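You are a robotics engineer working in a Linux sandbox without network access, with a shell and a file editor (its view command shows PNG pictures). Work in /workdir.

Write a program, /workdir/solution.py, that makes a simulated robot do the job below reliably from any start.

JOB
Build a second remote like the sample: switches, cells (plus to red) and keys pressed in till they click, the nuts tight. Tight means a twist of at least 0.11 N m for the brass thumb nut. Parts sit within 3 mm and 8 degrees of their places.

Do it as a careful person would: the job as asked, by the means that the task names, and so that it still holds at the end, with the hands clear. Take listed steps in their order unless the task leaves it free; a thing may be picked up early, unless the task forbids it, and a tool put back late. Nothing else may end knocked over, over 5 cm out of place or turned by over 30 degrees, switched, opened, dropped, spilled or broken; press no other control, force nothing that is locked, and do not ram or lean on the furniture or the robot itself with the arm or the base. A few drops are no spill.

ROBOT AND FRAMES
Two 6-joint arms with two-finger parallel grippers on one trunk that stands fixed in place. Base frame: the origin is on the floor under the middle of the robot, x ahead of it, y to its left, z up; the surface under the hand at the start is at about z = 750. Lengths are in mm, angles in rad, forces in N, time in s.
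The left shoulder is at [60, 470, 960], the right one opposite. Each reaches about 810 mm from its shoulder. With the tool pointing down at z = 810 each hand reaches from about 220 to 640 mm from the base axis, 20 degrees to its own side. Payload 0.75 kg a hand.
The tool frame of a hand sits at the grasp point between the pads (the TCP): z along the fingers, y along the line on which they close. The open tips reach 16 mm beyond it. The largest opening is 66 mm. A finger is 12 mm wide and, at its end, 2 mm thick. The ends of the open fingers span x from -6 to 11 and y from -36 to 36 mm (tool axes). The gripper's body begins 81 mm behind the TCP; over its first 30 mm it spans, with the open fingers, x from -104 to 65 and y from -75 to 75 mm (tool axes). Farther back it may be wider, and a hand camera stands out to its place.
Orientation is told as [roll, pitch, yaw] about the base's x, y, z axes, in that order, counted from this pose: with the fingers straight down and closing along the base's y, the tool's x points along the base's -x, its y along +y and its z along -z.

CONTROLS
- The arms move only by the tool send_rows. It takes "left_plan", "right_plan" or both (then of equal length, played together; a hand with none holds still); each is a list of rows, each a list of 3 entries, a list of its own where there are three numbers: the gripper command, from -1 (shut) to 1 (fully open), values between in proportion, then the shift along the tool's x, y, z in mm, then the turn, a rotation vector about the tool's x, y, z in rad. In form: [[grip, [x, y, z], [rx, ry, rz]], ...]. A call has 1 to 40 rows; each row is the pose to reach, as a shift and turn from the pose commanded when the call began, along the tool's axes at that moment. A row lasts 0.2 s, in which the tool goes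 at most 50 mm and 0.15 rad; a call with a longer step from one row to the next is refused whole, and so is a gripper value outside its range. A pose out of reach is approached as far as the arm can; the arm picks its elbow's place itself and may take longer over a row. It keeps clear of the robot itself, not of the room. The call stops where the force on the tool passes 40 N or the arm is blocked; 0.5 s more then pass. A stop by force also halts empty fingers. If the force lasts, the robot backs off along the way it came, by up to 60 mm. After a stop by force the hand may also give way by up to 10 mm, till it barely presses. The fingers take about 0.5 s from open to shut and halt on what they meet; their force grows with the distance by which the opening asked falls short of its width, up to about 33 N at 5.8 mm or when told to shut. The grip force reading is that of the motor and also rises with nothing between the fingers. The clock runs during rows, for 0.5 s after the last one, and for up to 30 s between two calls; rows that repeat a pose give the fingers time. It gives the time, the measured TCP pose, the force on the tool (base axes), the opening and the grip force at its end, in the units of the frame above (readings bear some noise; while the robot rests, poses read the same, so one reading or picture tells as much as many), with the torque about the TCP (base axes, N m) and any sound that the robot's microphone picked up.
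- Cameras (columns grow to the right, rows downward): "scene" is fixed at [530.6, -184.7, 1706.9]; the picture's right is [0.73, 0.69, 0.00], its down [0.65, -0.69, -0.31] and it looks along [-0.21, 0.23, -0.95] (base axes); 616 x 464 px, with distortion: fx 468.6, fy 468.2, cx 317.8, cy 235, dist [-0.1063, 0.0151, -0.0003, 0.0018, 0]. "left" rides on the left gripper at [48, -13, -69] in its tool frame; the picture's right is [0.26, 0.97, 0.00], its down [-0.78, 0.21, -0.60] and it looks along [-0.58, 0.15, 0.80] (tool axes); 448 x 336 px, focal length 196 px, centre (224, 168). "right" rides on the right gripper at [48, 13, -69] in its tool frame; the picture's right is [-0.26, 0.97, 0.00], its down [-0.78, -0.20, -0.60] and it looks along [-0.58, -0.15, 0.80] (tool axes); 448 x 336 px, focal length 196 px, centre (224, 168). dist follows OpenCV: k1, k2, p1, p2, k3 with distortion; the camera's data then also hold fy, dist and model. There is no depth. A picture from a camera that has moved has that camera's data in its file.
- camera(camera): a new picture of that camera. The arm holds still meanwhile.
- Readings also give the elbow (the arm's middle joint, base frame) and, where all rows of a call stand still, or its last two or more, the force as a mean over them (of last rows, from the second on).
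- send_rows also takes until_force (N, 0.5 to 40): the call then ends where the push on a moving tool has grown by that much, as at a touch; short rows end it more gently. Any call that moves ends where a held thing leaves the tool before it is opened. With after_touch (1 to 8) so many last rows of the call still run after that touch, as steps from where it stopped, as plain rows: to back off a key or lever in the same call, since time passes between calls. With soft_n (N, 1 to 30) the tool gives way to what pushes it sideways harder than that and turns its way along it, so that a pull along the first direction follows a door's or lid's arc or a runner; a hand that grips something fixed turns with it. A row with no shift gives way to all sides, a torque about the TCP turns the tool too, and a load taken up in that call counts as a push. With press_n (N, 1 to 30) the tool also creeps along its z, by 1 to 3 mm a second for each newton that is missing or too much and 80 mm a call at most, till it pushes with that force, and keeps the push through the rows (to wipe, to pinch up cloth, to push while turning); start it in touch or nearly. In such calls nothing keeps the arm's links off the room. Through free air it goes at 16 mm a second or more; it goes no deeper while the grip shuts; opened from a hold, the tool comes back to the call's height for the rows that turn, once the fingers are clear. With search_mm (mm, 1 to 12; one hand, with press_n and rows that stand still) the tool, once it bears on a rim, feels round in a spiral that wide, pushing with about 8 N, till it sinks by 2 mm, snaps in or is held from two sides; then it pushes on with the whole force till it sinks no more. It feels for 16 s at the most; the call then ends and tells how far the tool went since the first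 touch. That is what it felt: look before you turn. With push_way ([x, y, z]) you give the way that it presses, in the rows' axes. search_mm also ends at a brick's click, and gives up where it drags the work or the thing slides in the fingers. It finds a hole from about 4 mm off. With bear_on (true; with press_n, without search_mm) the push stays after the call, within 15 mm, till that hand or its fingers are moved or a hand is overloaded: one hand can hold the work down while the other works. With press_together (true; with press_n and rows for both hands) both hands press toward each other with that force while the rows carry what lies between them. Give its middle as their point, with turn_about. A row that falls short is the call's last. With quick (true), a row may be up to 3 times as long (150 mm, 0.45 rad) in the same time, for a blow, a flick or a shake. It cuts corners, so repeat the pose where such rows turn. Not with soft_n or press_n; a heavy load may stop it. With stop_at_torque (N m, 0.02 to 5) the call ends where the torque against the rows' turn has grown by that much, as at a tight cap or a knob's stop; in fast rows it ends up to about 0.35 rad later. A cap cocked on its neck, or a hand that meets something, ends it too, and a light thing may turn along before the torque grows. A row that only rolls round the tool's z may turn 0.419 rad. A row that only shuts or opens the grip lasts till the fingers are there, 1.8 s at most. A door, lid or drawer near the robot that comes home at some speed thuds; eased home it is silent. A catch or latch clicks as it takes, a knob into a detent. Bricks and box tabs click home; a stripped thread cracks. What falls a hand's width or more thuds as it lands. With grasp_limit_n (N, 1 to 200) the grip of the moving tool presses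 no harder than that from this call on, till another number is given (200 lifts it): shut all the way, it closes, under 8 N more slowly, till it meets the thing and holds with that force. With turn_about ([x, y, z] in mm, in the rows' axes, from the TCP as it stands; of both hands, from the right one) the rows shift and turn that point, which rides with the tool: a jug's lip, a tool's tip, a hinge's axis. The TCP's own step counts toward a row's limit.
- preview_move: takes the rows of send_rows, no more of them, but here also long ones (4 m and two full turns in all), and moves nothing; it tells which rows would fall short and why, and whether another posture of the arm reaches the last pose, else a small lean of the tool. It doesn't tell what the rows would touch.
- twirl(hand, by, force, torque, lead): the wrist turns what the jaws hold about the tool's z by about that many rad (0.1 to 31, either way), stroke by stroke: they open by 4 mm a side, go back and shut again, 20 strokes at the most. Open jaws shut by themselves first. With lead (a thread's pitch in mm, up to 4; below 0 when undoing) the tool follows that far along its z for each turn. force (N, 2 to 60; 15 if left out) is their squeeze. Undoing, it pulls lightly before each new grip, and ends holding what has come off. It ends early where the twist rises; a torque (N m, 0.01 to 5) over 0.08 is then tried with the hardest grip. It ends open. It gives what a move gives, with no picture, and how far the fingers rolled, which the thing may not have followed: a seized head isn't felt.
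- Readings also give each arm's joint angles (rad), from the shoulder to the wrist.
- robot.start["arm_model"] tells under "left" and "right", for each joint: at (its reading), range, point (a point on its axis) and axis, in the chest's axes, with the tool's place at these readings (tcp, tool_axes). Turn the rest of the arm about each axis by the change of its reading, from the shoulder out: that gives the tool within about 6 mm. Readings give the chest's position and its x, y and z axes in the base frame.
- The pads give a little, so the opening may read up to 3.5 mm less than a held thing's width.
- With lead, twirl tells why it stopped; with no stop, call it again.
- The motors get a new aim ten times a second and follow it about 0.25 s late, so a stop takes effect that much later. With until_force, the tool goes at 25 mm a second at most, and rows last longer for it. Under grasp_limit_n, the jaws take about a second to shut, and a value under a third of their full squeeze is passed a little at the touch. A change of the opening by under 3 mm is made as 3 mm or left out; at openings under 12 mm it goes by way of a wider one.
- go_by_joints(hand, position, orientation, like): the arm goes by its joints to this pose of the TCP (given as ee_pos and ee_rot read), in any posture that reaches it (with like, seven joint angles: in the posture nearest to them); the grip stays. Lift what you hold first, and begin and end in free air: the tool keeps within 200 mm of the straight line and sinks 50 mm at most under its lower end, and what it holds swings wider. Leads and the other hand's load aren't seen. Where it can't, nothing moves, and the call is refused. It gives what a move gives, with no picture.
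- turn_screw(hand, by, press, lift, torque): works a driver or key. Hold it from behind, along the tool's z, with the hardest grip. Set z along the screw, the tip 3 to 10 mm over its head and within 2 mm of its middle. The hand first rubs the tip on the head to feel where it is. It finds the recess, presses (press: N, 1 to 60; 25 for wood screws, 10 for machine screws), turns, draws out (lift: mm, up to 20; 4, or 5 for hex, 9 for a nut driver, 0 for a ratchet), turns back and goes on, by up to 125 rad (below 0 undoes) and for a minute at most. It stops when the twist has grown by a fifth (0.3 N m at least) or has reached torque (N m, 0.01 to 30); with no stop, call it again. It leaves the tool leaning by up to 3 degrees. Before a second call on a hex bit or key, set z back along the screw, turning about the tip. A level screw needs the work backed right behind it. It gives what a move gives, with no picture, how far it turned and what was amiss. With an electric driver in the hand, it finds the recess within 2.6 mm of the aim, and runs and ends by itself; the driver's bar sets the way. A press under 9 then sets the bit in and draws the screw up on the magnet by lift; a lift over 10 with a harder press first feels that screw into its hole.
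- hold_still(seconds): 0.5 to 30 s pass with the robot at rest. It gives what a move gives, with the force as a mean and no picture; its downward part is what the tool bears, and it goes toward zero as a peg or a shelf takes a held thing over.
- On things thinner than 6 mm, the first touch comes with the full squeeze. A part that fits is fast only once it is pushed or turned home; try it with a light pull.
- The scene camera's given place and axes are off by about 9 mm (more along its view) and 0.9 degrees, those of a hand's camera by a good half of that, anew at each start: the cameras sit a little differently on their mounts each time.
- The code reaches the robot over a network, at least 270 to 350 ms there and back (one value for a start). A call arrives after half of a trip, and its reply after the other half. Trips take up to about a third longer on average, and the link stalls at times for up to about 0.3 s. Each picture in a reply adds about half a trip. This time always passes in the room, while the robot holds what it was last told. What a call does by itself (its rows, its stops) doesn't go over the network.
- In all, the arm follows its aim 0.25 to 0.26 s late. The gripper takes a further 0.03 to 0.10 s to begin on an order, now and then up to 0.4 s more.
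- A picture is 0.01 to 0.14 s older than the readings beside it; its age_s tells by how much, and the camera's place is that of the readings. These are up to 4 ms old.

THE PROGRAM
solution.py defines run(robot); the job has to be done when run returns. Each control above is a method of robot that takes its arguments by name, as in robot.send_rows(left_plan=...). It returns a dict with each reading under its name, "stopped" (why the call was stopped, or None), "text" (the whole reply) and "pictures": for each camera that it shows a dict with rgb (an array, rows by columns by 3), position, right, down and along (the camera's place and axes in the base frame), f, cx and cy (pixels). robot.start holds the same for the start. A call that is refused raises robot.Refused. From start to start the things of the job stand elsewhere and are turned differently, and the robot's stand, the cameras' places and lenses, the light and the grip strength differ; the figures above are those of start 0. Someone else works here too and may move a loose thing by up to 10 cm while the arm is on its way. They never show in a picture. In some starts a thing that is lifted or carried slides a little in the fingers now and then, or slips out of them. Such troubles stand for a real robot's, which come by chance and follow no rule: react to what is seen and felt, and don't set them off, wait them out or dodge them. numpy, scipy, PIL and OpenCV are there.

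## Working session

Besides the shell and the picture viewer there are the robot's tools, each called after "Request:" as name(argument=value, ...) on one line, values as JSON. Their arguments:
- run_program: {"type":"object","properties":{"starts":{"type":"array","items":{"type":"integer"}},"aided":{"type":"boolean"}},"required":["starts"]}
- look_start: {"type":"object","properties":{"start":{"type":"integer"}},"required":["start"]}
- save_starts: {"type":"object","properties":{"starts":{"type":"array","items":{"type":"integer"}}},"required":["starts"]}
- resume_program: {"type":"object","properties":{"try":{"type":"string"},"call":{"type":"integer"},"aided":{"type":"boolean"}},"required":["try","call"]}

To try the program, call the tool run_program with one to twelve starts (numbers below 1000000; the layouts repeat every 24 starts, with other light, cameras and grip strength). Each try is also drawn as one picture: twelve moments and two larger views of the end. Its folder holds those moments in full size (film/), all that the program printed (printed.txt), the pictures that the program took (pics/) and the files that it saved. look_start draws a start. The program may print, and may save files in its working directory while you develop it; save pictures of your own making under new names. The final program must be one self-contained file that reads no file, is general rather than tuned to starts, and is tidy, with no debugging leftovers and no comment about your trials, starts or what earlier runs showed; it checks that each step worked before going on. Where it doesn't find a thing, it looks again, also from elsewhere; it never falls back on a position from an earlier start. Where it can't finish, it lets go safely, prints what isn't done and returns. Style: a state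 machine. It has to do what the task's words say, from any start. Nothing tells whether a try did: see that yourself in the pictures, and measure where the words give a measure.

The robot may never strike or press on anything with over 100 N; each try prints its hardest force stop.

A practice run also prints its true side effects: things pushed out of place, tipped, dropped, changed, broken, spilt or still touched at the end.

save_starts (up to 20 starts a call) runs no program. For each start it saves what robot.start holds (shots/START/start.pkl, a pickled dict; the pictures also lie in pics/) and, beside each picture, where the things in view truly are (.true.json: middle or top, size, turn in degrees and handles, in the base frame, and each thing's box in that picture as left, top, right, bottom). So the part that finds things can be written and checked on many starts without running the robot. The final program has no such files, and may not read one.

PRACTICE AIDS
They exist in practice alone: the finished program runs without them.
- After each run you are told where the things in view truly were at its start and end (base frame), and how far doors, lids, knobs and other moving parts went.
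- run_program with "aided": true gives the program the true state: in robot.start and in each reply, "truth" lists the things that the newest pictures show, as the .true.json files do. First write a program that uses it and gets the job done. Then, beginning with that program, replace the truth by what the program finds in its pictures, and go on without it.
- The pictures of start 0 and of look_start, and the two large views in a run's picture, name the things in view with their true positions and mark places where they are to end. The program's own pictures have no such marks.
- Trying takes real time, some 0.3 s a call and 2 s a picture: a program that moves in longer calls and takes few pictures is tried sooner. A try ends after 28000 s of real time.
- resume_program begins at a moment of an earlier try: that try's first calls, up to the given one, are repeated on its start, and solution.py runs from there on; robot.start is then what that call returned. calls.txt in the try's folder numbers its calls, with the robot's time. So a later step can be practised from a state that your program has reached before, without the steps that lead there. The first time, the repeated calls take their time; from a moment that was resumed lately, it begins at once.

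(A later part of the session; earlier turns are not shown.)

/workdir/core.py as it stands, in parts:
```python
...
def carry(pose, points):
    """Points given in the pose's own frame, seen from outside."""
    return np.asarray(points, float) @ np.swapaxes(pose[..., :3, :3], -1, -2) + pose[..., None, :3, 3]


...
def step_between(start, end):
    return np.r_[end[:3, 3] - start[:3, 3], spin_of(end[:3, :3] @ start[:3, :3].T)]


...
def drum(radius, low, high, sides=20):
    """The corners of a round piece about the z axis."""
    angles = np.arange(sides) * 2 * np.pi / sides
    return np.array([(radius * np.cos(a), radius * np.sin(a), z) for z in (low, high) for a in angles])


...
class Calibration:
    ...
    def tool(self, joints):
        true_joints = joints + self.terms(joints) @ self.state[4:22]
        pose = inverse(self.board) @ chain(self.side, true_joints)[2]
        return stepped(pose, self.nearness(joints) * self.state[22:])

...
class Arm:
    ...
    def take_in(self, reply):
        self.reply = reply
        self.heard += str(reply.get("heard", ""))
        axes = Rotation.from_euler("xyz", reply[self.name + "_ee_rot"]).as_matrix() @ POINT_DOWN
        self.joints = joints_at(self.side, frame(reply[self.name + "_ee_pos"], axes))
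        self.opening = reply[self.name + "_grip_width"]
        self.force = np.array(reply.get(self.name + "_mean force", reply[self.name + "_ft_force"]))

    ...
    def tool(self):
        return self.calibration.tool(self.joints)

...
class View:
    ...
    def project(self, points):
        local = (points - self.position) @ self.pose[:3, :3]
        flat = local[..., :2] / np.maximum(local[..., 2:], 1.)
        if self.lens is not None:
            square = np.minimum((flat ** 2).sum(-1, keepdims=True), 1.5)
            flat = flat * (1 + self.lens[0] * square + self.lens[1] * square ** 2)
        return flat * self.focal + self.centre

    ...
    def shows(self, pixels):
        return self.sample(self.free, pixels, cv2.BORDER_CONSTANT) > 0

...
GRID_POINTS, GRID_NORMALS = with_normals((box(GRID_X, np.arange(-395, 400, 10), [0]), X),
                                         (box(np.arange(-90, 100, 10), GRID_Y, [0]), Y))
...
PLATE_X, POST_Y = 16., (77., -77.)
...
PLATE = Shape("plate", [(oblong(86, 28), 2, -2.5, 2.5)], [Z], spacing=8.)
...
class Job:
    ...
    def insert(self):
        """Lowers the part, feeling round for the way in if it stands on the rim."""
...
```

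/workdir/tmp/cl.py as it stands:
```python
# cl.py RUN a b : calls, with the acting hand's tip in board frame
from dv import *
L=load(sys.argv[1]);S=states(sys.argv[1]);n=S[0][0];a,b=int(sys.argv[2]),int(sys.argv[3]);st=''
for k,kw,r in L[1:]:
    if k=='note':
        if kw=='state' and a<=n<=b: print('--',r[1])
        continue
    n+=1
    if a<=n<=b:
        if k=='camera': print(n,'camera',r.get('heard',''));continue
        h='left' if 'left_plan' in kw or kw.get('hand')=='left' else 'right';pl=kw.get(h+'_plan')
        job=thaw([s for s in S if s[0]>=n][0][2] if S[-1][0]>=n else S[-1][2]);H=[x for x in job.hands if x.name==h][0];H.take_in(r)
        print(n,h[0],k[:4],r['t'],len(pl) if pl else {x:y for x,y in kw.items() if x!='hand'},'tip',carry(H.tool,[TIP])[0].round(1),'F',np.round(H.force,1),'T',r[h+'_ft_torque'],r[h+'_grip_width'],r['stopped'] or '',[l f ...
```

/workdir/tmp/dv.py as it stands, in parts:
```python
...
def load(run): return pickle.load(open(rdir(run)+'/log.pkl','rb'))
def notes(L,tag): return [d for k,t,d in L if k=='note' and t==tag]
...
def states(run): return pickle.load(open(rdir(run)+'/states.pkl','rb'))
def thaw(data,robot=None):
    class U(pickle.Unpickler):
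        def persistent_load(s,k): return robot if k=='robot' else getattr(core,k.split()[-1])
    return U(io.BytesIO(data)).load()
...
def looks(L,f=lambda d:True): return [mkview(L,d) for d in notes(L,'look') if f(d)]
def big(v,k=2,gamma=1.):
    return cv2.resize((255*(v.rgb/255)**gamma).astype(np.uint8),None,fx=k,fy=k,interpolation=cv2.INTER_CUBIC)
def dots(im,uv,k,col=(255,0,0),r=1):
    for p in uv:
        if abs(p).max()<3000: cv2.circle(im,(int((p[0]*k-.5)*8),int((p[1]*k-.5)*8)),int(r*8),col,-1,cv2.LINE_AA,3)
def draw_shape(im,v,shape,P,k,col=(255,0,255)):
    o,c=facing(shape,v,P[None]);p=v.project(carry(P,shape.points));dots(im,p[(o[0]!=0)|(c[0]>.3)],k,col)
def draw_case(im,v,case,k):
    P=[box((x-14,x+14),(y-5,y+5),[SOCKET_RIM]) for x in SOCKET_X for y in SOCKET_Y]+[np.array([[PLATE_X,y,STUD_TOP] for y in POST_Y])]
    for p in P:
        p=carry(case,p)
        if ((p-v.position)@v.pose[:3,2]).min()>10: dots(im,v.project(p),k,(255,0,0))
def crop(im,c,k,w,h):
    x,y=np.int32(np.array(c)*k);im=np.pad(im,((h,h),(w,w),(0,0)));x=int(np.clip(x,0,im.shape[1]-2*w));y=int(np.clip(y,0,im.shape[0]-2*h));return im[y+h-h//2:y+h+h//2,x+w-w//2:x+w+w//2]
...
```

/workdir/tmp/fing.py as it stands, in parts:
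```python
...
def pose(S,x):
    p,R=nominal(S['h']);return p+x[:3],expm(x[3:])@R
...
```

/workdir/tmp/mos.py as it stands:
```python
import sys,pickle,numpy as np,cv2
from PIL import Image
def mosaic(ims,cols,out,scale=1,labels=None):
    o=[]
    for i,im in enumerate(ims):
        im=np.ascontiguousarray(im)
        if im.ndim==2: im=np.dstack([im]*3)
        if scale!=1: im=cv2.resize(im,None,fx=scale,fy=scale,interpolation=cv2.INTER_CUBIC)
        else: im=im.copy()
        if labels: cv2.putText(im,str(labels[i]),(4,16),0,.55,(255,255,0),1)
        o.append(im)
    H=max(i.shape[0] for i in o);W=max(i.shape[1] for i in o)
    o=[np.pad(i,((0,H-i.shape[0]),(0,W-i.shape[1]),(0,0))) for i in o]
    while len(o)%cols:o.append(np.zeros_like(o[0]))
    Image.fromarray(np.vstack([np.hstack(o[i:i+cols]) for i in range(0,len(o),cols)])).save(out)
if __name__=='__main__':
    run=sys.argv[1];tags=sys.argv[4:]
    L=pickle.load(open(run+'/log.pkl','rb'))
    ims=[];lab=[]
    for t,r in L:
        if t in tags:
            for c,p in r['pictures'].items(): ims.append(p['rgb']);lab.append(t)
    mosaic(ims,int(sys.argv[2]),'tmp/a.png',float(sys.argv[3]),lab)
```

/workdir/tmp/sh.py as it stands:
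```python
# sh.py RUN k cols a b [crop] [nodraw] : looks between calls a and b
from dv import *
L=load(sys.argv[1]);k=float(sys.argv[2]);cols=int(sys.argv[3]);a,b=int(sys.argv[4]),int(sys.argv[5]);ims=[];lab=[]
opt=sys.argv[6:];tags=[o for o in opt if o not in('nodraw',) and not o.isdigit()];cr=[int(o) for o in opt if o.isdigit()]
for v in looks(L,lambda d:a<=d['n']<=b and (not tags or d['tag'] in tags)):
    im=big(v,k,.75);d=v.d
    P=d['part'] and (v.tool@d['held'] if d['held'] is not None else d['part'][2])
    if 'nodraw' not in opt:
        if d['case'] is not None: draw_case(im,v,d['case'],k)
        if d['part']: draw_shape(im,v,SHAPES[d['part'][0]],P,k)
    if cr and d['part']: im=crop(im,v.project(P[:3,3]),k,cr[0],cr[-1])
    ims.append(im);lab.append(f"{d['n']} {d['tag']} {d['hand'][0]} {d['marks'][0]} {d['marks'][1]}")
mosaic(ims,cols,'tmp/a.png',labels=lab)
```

View /workdir/tmp/b.png

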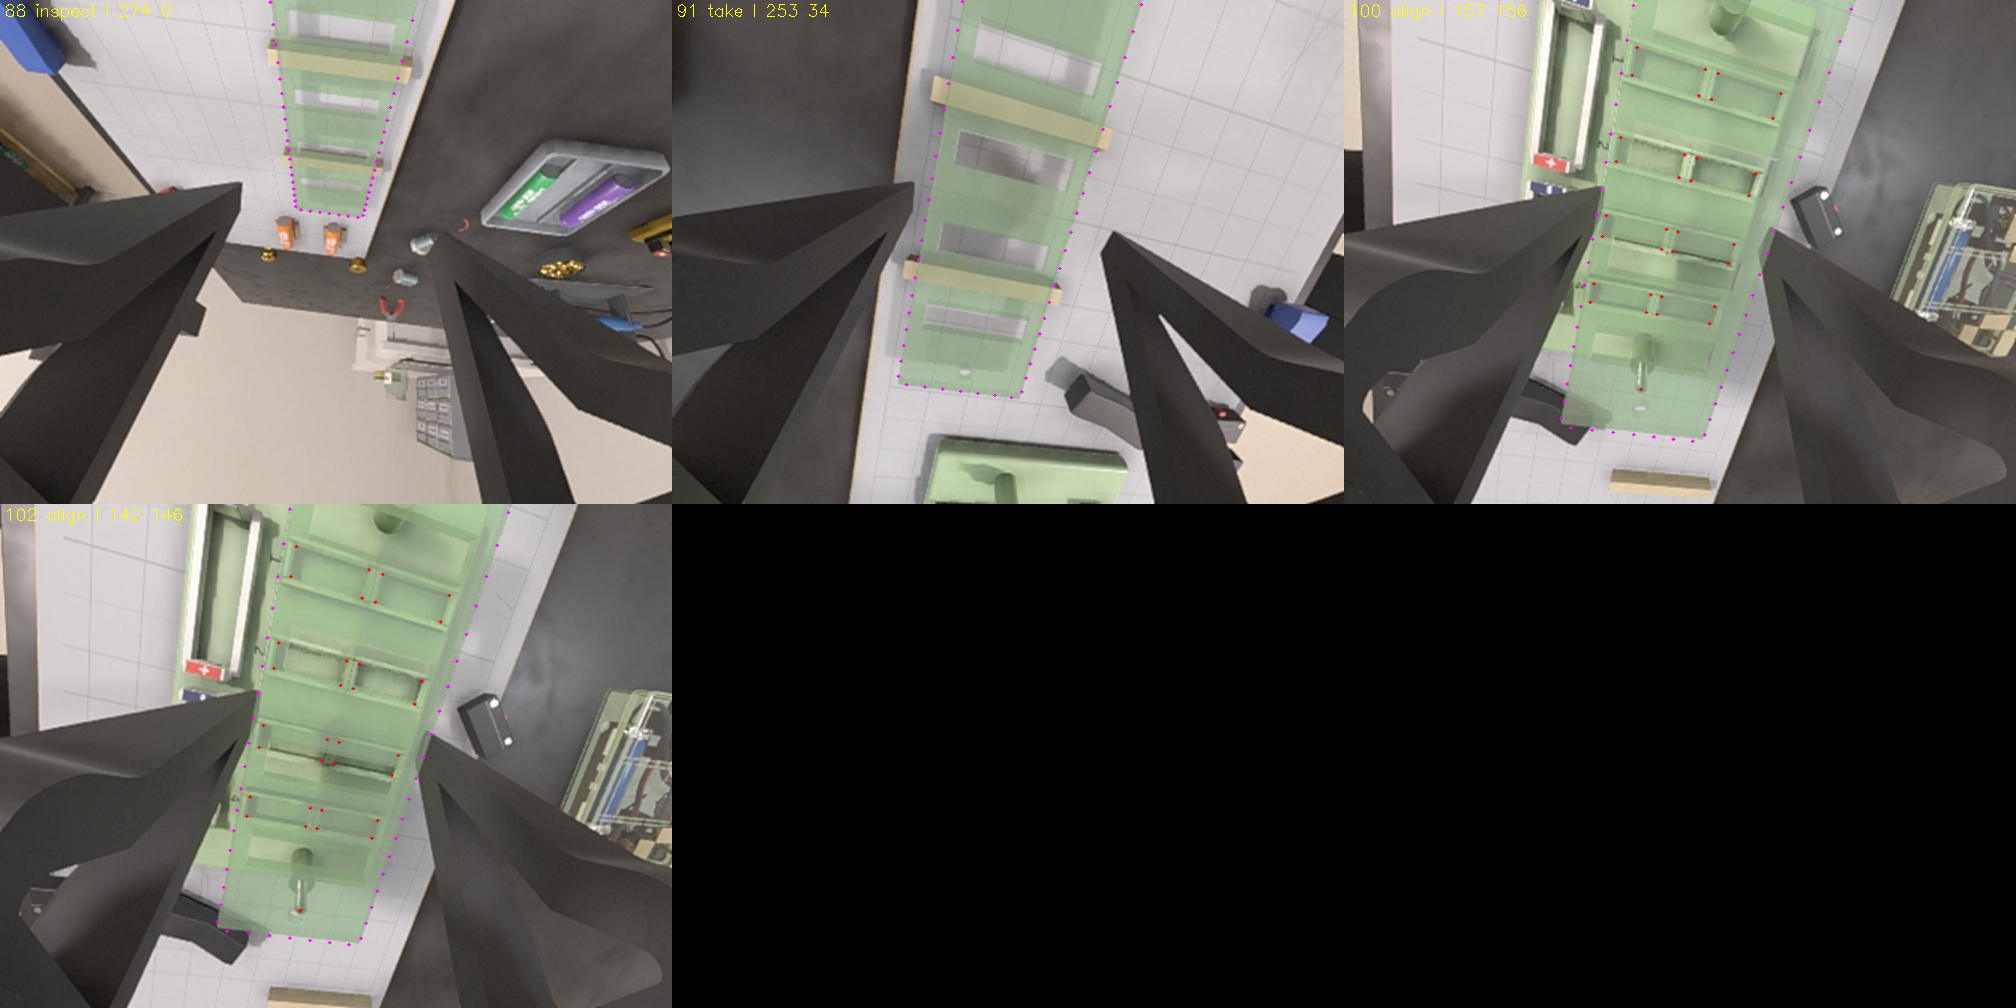

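View /workdir/tmp/a.png

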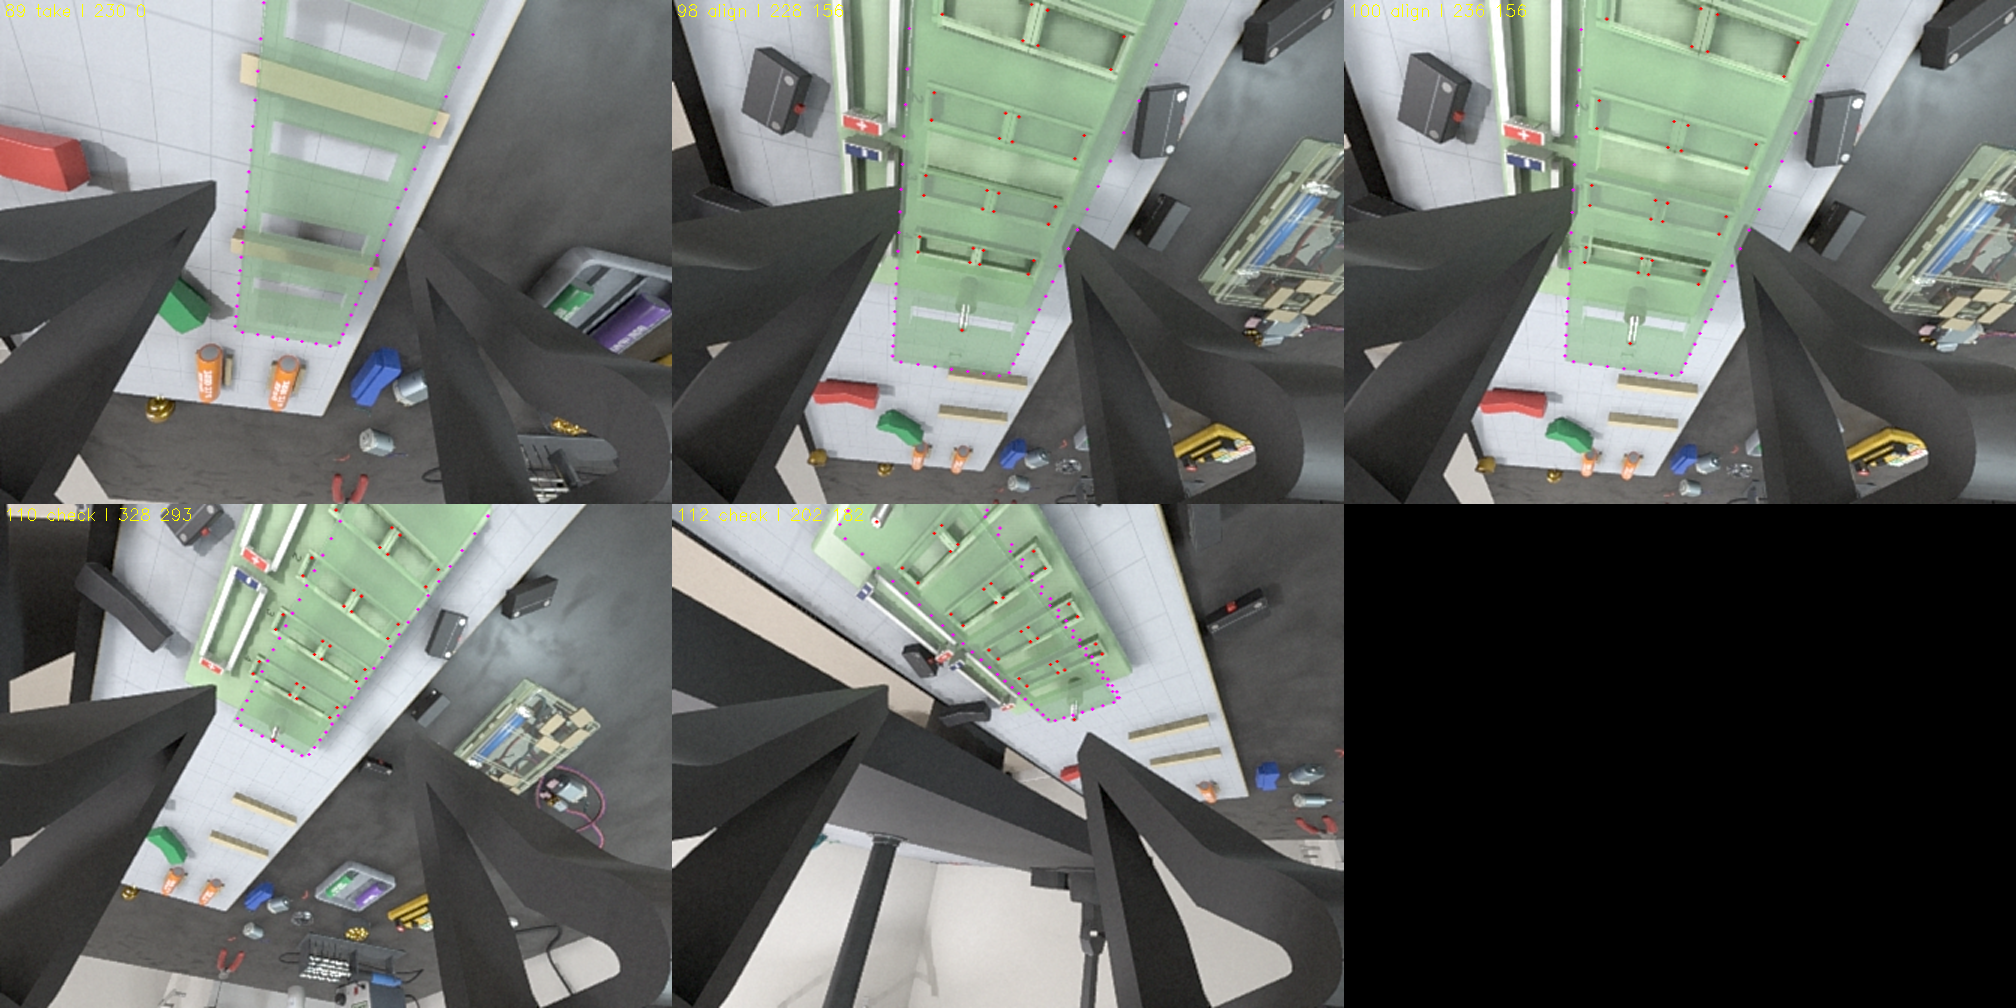

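```bash
cd /workdir; cat > tmp/p1.py <<'EOF'
from dv import *
ims=[];lab=[]
for s in(48,27,68):
    run=f'016_start{s}';S=states(run);L=load(run)
    j=thaw([x for x in S if x[1]=='insert'][0][2]);P=j.hand.tool@j.held;st=j.bench.case.pose@j.seat
    print(s,step_between(st,P).round(4),carry(P,[[77,0,0],[-77,0,0]])-carry(st,[[77,0,0],[-77,0,0]]),np.sqrt(np.diag(j.bench.case.doubt)))
    for v in looks(L,lambda d:d['tag'] in('align','take','inspect') and d['part'][0]=='plate'):
        d=v.d;Q=v.tool@j.held if d['tag']=='align' else thaw([x for x in S if x[1]=='take'][0][2]).part.pose
        for x in(77,-77):
            c=carry(Q,[[x,0,0]])[0]
            if not v.shows(v.project(c)[None])[0]: continue
            k=8;im=big(v,k,1);dots(im,v.project(carry(Q,drum(4,-2.5,2.5)+[x,0,0])),k)
            if d['tag']=='align':
                for y in POST_Y: dots(im,v.project(carry(d['case'],drum(2.5,44.5,44.5)+[16,y,0])),k,(0,0,255))
            draw_shape(im,v,PLATE,Q,k)
            ims.append(crop(im,v.project(c),k,400,300));lab.append(f"{s} {d['n']} {d['tag']}")
mosaic(ims,5,'tmp/a.png',labels=lab)
EOF
python3 tmp/p1.py
```

```text
48 [ 0.05  0.19 18.29  0.   -0.   -0.  ] [[-0.1   0.19 18.14]
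 [ 0.2   0.19 18.43]] [0.65 0.68 0.01]
27 [ 0.02 -0.04 19.39  0.   -0.    0.  ] [[ 0.08 -0.04 19.27]
 [-0.05 -0.04 19.5 ]] [0.66 0.69 0.01]
68 [-0.22  0.01 18.26 -0.   -0.    0.  ] [[-0.21  0.01 18.33]
 [-0.23  0.01 18.19]] [0.65 0.69 0.01]
```

View /workdir/tmp/a.png

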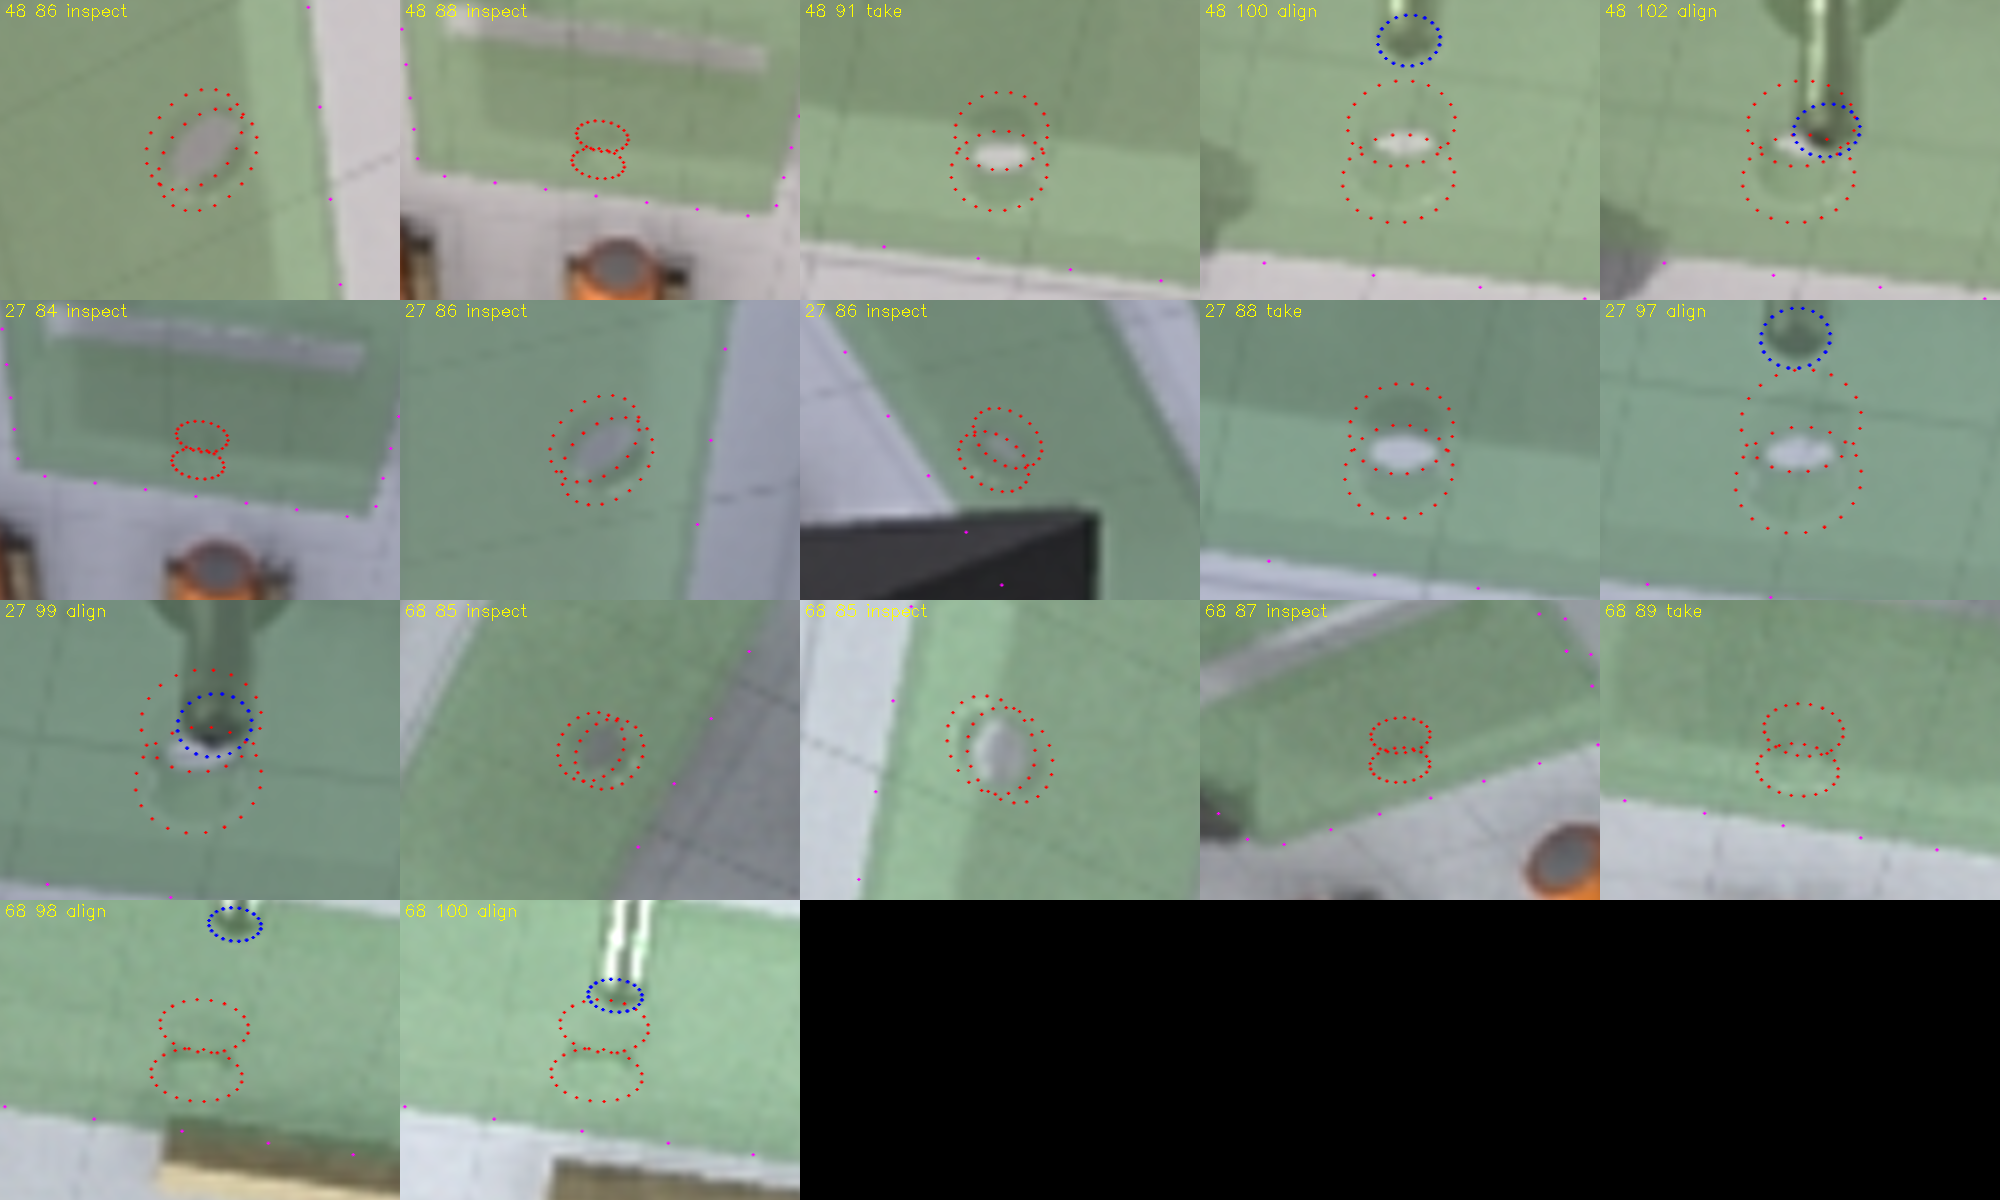

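```bash
cd /workdir; python3 tmp/cl.py 016_start68 167 190 | cut -c1-230 | sed 's/\["left joints allow[^"]*"//'; python3 tmp/sh.py 016_start68 1.2 4 140 190
```

```text
167 l send 394.9 7 tip [ -29.  -179.4   29.9] F [ 0.3 -1.1 -0.6] T [0.15, 0.12, -0.01] 18.2  ]
-- align
168 l send 398.1 11 tip [ 20.5 -75.5  64.7] F [ 1.4 -0.2 -1.2] T [0.01, -0.02, 0.0] 18.2  ]
169 camera 
170 l send 400.9 7 tip [ 21.3 -74.2  55.5] F [-1.3  0.8 -1.3] T [-0.11, -0.14, -0.01] 18.2  ]
171 camera 
172 l send 403.2 4 tip [ 22.4 -75.3  55.8] F [ 0.  -0.7 -0.9] T [-0.06, -0.04, 0.01] 18.2  ]
173 l send 404.9 4 tip [ 21.9 -74.7  56.2] F [ 1.7 -2.8 -1.1] T [0.1, 0.09, 0.01] 18.2  ]
174 l send 406.6 4 tip [ 20.4 -74.7  55.8] F [-0.1 -0.6 -0.6] T [-0.05, -0.04, -0.01] 18.2  ]
175 l send 408.3 4 tip [ 20.2 -73.6  56.1] F [-0.7  1.1 -0.9] T [-0.02, -0.04, -0.01] 18.2  ]
176 l send 409.9 4 tip [ 21.1 -74.9  56.9] F [-0.1 -0.4 -0.1] T [0.02, -0.02, -0.01] 18.2  ]
-- screw_on
177 l send 412.0 6 tip [ 21.9 -75.6  52.4] F [ 0.  -0.4  4.2] T [0.11, 0.06, 0.0] 18.2  ]
178 camera 
179 l send 413.8 2 tip [ 21.2 -74.7  51.7] F [ 1.9 -0.8  1.5] T [0.05, 0.01, 0.01] 18.2  ]
180 l twir 441.0 {'by': 6.3, 'lead': 0.8, 'force': 15} tip [ 19.1 -76.2  52.5] F [ 0.8 -0.6  1. ] T [0.11, 0.07, 0.02] 0.0 the grip shut on nothing ['fingers rolled: 2.618', 'strokes: 2', 'stopped: the grip shut on nothing']
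181 camera 
182 l twir 444.0 {'by': 6.3, 'lead': 0.8, 'force': 15} tip [ 18.9 -76.1  52.2] F [ 0.4 -0.3  1. ] T [0.07, 0.1, 0.01] 0.0 the jaws are shut, and hold nothing ['fingers rolled: 0.0', 'strokes: 0', 'stopped: the jaws are shut, and h
183 camera 
184 l send 447.0 8 tip [ 17.2 -75.4  67. ] F [-0.5 -0.2 -0.5] T [-0.01, -0.06, -0.02] 0.0  ]
185 camera 
```

View /workdir/tmp/a.png

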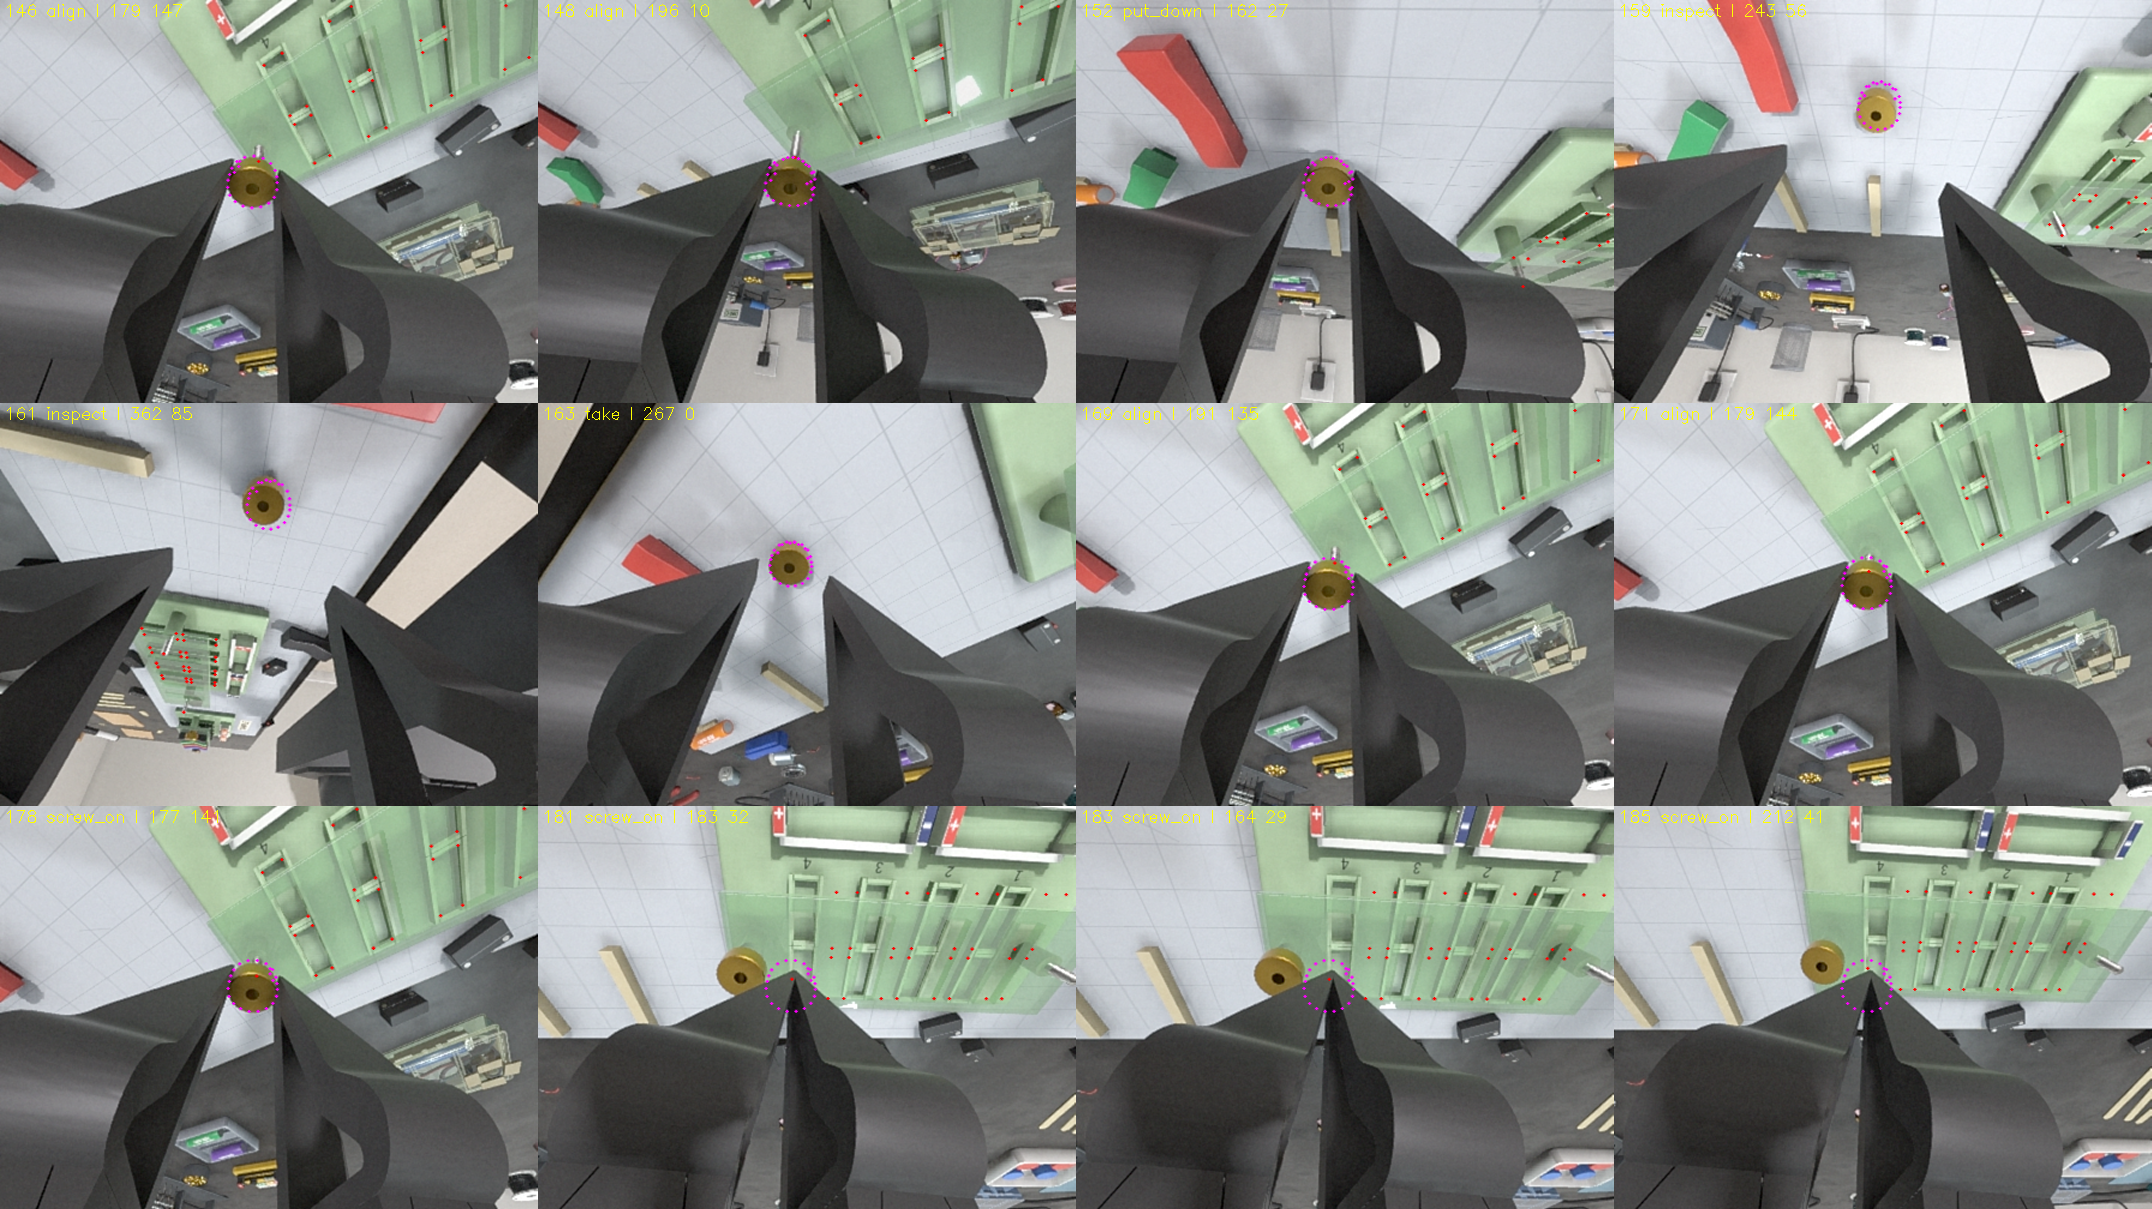

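```bash
cd /workdir; sed -i "s/if not l.startswith(('t:', 'left_', 'right_', 'chest'))/if not l.startswith(('t:', 'left_', 'right_', 'chest','left joints','right joints'))/" tmp/cl.py; python3 tmp/cl.py 016_start68 143 151; python3 - <<'EOF'
import sys;sys.path.insert(0,'tmp')
from dv import *
L=load('016_start68')
for d in notes(L,'look'):
    if d['n']>105: print(d['n'],d['tag'],d['marks'],d['step'],d['case'][:2,3],np.arctan2(d['case'][1,0],d['case'][0,0]).round(3), None if d['held'] is None else d['held'][:3,3])
EOF
```

```text
143 l send 346.2 3 tip [ -70.9 -276.2    7.8] F [ 0.9 -1.9 -0.2] T [0.08, 0.05, 0.01] 18.5  
144 l send 348.5 7 tip [ -71.2 -275.7   28.5] F [ 1.3 -3.1 -0.9] T [0.04, 0.03, -0.01] 18.5  
-- align
145 l send 352.3 14 tip [ 21.1 -75.9  61.7] F [ 0.9 -0.8 -0.5] T [0.01, 0.02, 0.01] 18.5  
146 camera 
147 l send 355.2 7 tip [ 22.1 -74.7  55.7] F [ 0.8 -1.4 -0.5] T [0.09, 0.08, 0.01] 18.5  
148 camera 
-- recover
149 l send 356.9 1 tip [ 22.  -74.8  55.7] F [ 1.1 -0.4 -1.8] T [-0.07, -0.01, 0.0] 18.5  
150 l send 359.3 8 tip [ 21.7 -75.   75.7] F [ 0.7 -1.1 -1.1] T [0.05, 0.01, -0.01] 18.5  
-- set_aside
-- put_down
151 l send 363.1 12 tip [ -34.8 -180.2   20.4] F [ 0.1 -0.5 -1.3] T [-0.08, -0.03, -0.03] 18.5  
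110 check (np.int64(328), np.int64(293)) [ 0.05  0.27  0.07 -0.    0.   -0.  ] [7.81 0.09] -0.003 None
112 check (np.int64(202), np.int64(182)) [ 0.37 -0.21  0.02  0.    0.   -0.  ] [7.87 0.22] -0.003 None
115 inspect (np.int64(117), np.int64(0)) [ 1.29 -0.07 -0.91 -0.   -0.   -0.  ] [7.87 0.22] -0.003 None
117 inspect (np.int64(131), np.int64(0)) [ 0.28  0.96  0.51 -0.   -0.    0.  ] [7.87 0.22] -0.003 None
119 take (np.int64(107), np.int64(0)) [ 0.78  0.05 -0.39 -0.   -0.    0.  ] [7.87 0.22] -0.003 None
126 put_down (np.int64(225), np.int64(5)) [-0.29  0.58 -0.06 -0.   -0.    0.  ] [7.87 0.22] -0.003 [ 5.24  0.   18.28]
133 inspect (np.int64(390), np.int64(7)) [-0.11  0.45  0.35 -0.   -0.   -0.  ] [7.87 0.22] -0.003 None
135 inspect (np.int64(248), np.int64(3)) [-1.48 -0.59  1.32  0.    0.   -0.  ] [7.87 0.22] -0.003 None
138 take (np.int64(253), np.int64(0)) [-0.18  0.68 -0.17 -0.    0.   -0.  ] [7.87 0.22] -0.003 None
146 align (np.int64(179), np.int64(147)) [-0.03  0.47  0.18 -0.    0.   -0.  ] [ 7.83 -0.04] -0.001 [ 1.08 -0.   16.8 ]
148 align (np.int64(196), np.int64(10)) [ 0.05  0.1  -0.03 -0.   -0.   -0.  ] [ 7.83 -0.04] -0.001 [ 1.21  0.01 16.71]
152 put_down (np.int64(162), np.int64(27)) [-0.56  0.4  -0.29 -0.   -0.   -0.  ] [ 7.35 -0.38] -0.006 [ 1.26  0.02 16.73]
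159 inspect (np.int64(243), np.int64(56)) [-0.11  0.19 -0.1  -0.   -0.   -0.  ] [ 7.85 -0.7 ] -0.005 None
161 inspect (np.int64(362), np.int64(85)) [-0.74 -0.59  0.38  0.   -0.   -0.  ] [ 7.93 -1.22] -0.005 None
163 take (np.int64(267), np.int64(0)) [ 0.17  0.34 -0.12 -0.    0.   -0.  ] [ 7.93 -1.22] -0.005 None
169 align (np.int64(191), np.int64(135)) [-0.01  0.14  0.19 -0.    0.    0.  ] [ 7.9  -0.15] -0.002 [ 0.96  0.   17.79]
171 align (np.int64(179), np.int64(144)) [ 0.05 -0.06 -0.03 -0.    0.    0.  ] [ 7.81 -0.03] -0.001 [ 1.27 -0.   17.91]
178 screw_on (np.int64(177), np.int64(141)) [ 0.07  0.02  0.    0.   -0.   -0.  ] [ 7.76 -0.04] 0.001 [ 1.38  0.01 17.96]
181 screw_on (np.int64(183), np.int64(32)) [-0.21  0.4  -0.09 -0.   -0.   -0.  ] [ 7.44 -0.02] 0.001 [ 1.38  0.01 17.96]
183 screw_on (np.int64(164), np.int64(29)) [-0.04  0.1  -0.04 -0.   -0.   -0.  ] [ 7.3  -0.03] -0.001 [ 1.38  0.01 17.96]
185 screw_on (np.int64(212), np.int64(41)) [-0.16 -0.06  0.09 -0.   -0.    0.  ] [7.23 0.61] -0.002 [ 1.38  0.01 17.96]
```

```bash
cd /workdir; python3 - <<'EOF'
import sys;sys.path.insert(0,'tmp')
from dv import *
L=load('016_start68');ims=[];lab=[]
for v in looks(L,lambda d:d['n'] in(146,148,171)):
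    k=1.5;im=big(v,k,.8);P=GRID_POINTS[(GRID_POINTS-v.position)@v.pose[:3,2]>20];uv=v.project(P);dots(im,uv[v.shows(uv)],k,(0,0,255));draw_case(im,v,v.d['case'],k);ims.append(im)
    p=L[v.d['idx']][2]['pictures']['left'];print(v.d['n'],v.d['idx'],p['position'],p['along'],p.get('age_s'),v.position,L[v.d['idx']][2]['text'][:200])
mosaic(ims,3,'tmp/a.png')
EOF
```

```text
146 214 [305.1 199.5 906.6] [ 0.5  -0.34 -0.79] 0.036 [-19.16 -46.67 147.27] taken
148 217 [285.9 219.4 879.7] [ 0.66 -0.52 -0.53] 0.045 [-37.35 -26.76 118.67] taken
171 253 [305.5 200.7 900.9] [ 0.5  -0.34 -0.8 ] 0.025 [-18.65 -45.54 141.5 ] taken
```

View /workdir/tmp/a.png

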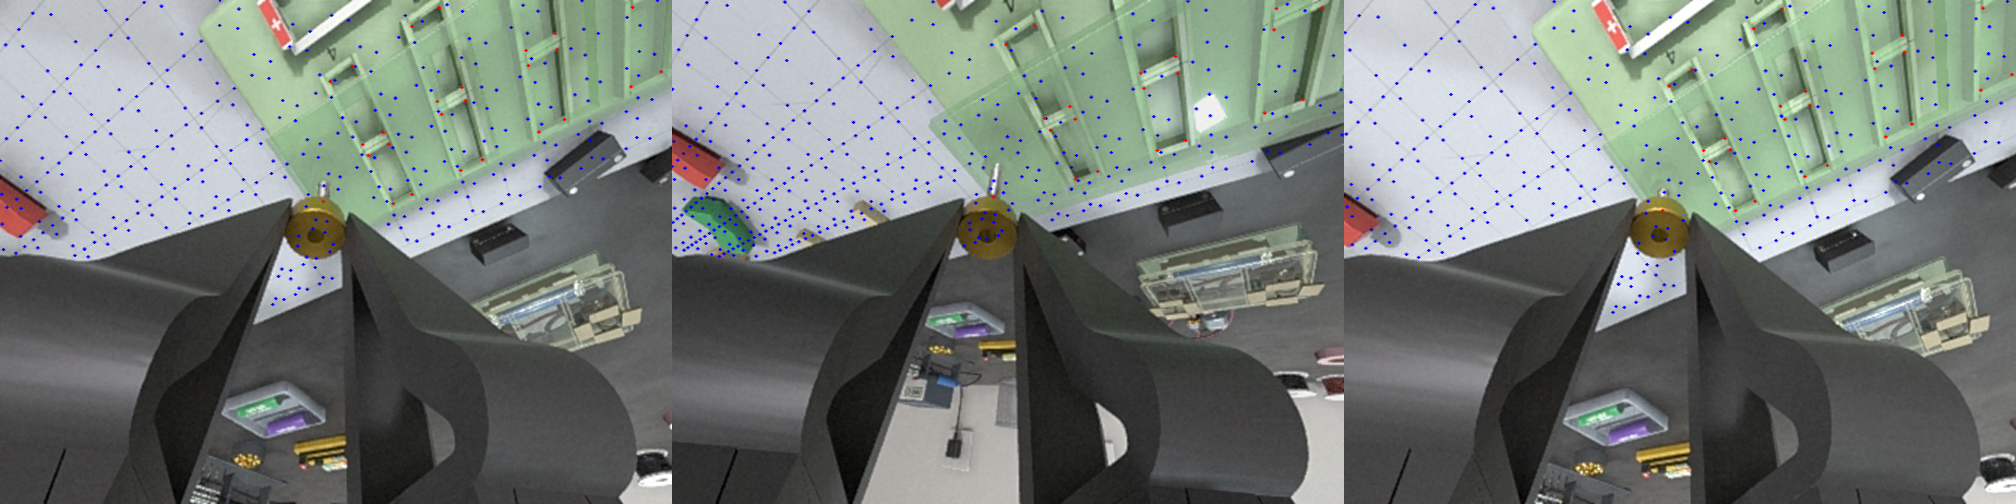

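```bash
cd /workdir; cat > tmp/ins.py <<'EOF'
# ins.py RUNGLOB : height/force through insert..press
from dv import *
for run in sorted(glob.glob('runs/'+sys.argv[1]+'*')):
    run=run[5:];L=load(run);S=states(run);calls=[e for e in L[1:] if e[0]!='note'];n0=S[0][0]
    for i,(n,st,data) in enumerate(S):
        if st=='insert' and (len(sys.argv)<3 or thaw(data).part.shape.name in sys.argv[2:]):
            j=thaw(data);end=([x[0] for x in S[i+1:] if x[1] in('check','recover','poke','choose','screw_on')]+[n+8])[0];o=[];seat=j.bench.case.pose@j.seat
            for k,kw,r in calls[n-n0:end-n0-2]:
                if k=='camera': o.append('cam');continue
                j.hand.take_in(r);s=step_between(seat,j.hand.tool@j.held);o.append(f"{s[2]:.1f}/{j.hand.force[2]:.0f}({s[0]:.1f},{s[1]:.1f}){r.get('heard','')}")
            print(run[4:],n,j.part.shape.name,' '.join(o))
EOF
python3 tmp/ins.py 015
```

```text
start48 119 switch 2.4/2(-0.4,0.3) 0.9/5(-0.2,0.4) -0.0/10(-0.5,1.1)snap 0.2/1(-0.6,1.0)
start48 165 switch 1.4/3(-1.2,0.9) 1.3/6(-1.0,0.9) 0.5/8(-1.1,1.2)snap 0.6/0(-1.2,1.1)
start48 213 switch 4.5/6(1.5,-0.1) 4.1/9(3.7,-2.0) 3.3/7(2.8,-2.0) 0.9/13(1.7,-0.8) 0.5/17(1.8,-0.6) -0.5/17(1.4,-0.3)snap -0.3/4(1.3,-0.6)
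start49 117 switch 3.0/3(-0.4,-0.1) 0.2/3(-0.3,0.0) -0.1/13(-0.3,0.1) -1.1/12(-0.6,0.4)snap -1.3/4(-0.7,0.2)
start49 183 switch 3.3/2(-0.1,-0.2) 0.9/4(-0.0,-0.3) 0.7/15(0.2,-0.3) -0.5/15(-0.0,0.2)snap -0.6/-1(-0.2,-0.0)
start49 226 switch 5.6/8(0.7,-0.3) 3.4/1(-0.7,1.0) 1.2/4(-0.4,0.7) 0.3/8(-0.9,1.7)snap 0.2/2(-1.0,1.6)
start51 121 switch 2.1/2(-0.1,0.5) 1.8/4(-0.1,0.4) 0.5/11(-0.6,0.8)snap 0.5/0(-0.7,0.6)
start51 173 switch 2.8/3(-0.1,-0.0) -0.2/2(0.1,0.0) -1.3/9(-0.8,0.3)snap -1.5/0(-0.9,0.3)
start51 219 switch 1.8/2(-0.6,-0.2) 0.9/4(-0.3,-0.0) -0.1/5(-0.8,-0.0)snap -0.2/-1(-0.5,0.1)
start68 128 switch 2.5/2(-0.2,-0.3) 0.5/6(-0.0,-0.2) 0.4/7(-0.0,-0.3) -0.8/18(-0.6,0.1)snap -0.5/-1(-0.9,-0.1)
start68 215 switch 2.8/2(-0.4,0.6) 0.9/3(-0.2,0.4) 0.7/5(-0.6,0.6) -0.4/10(-1.5,1.4)snap -0.3/-1(-1.6,1.3)
start68 289 switch 2.7/2(-0.8,0.2) 1.3/4(-0.7,0.3) 1.1/7(-1.0,0.5) 0.0/12(-1.9,1.4)snap 0.0/0(-1.9,1.4)
```

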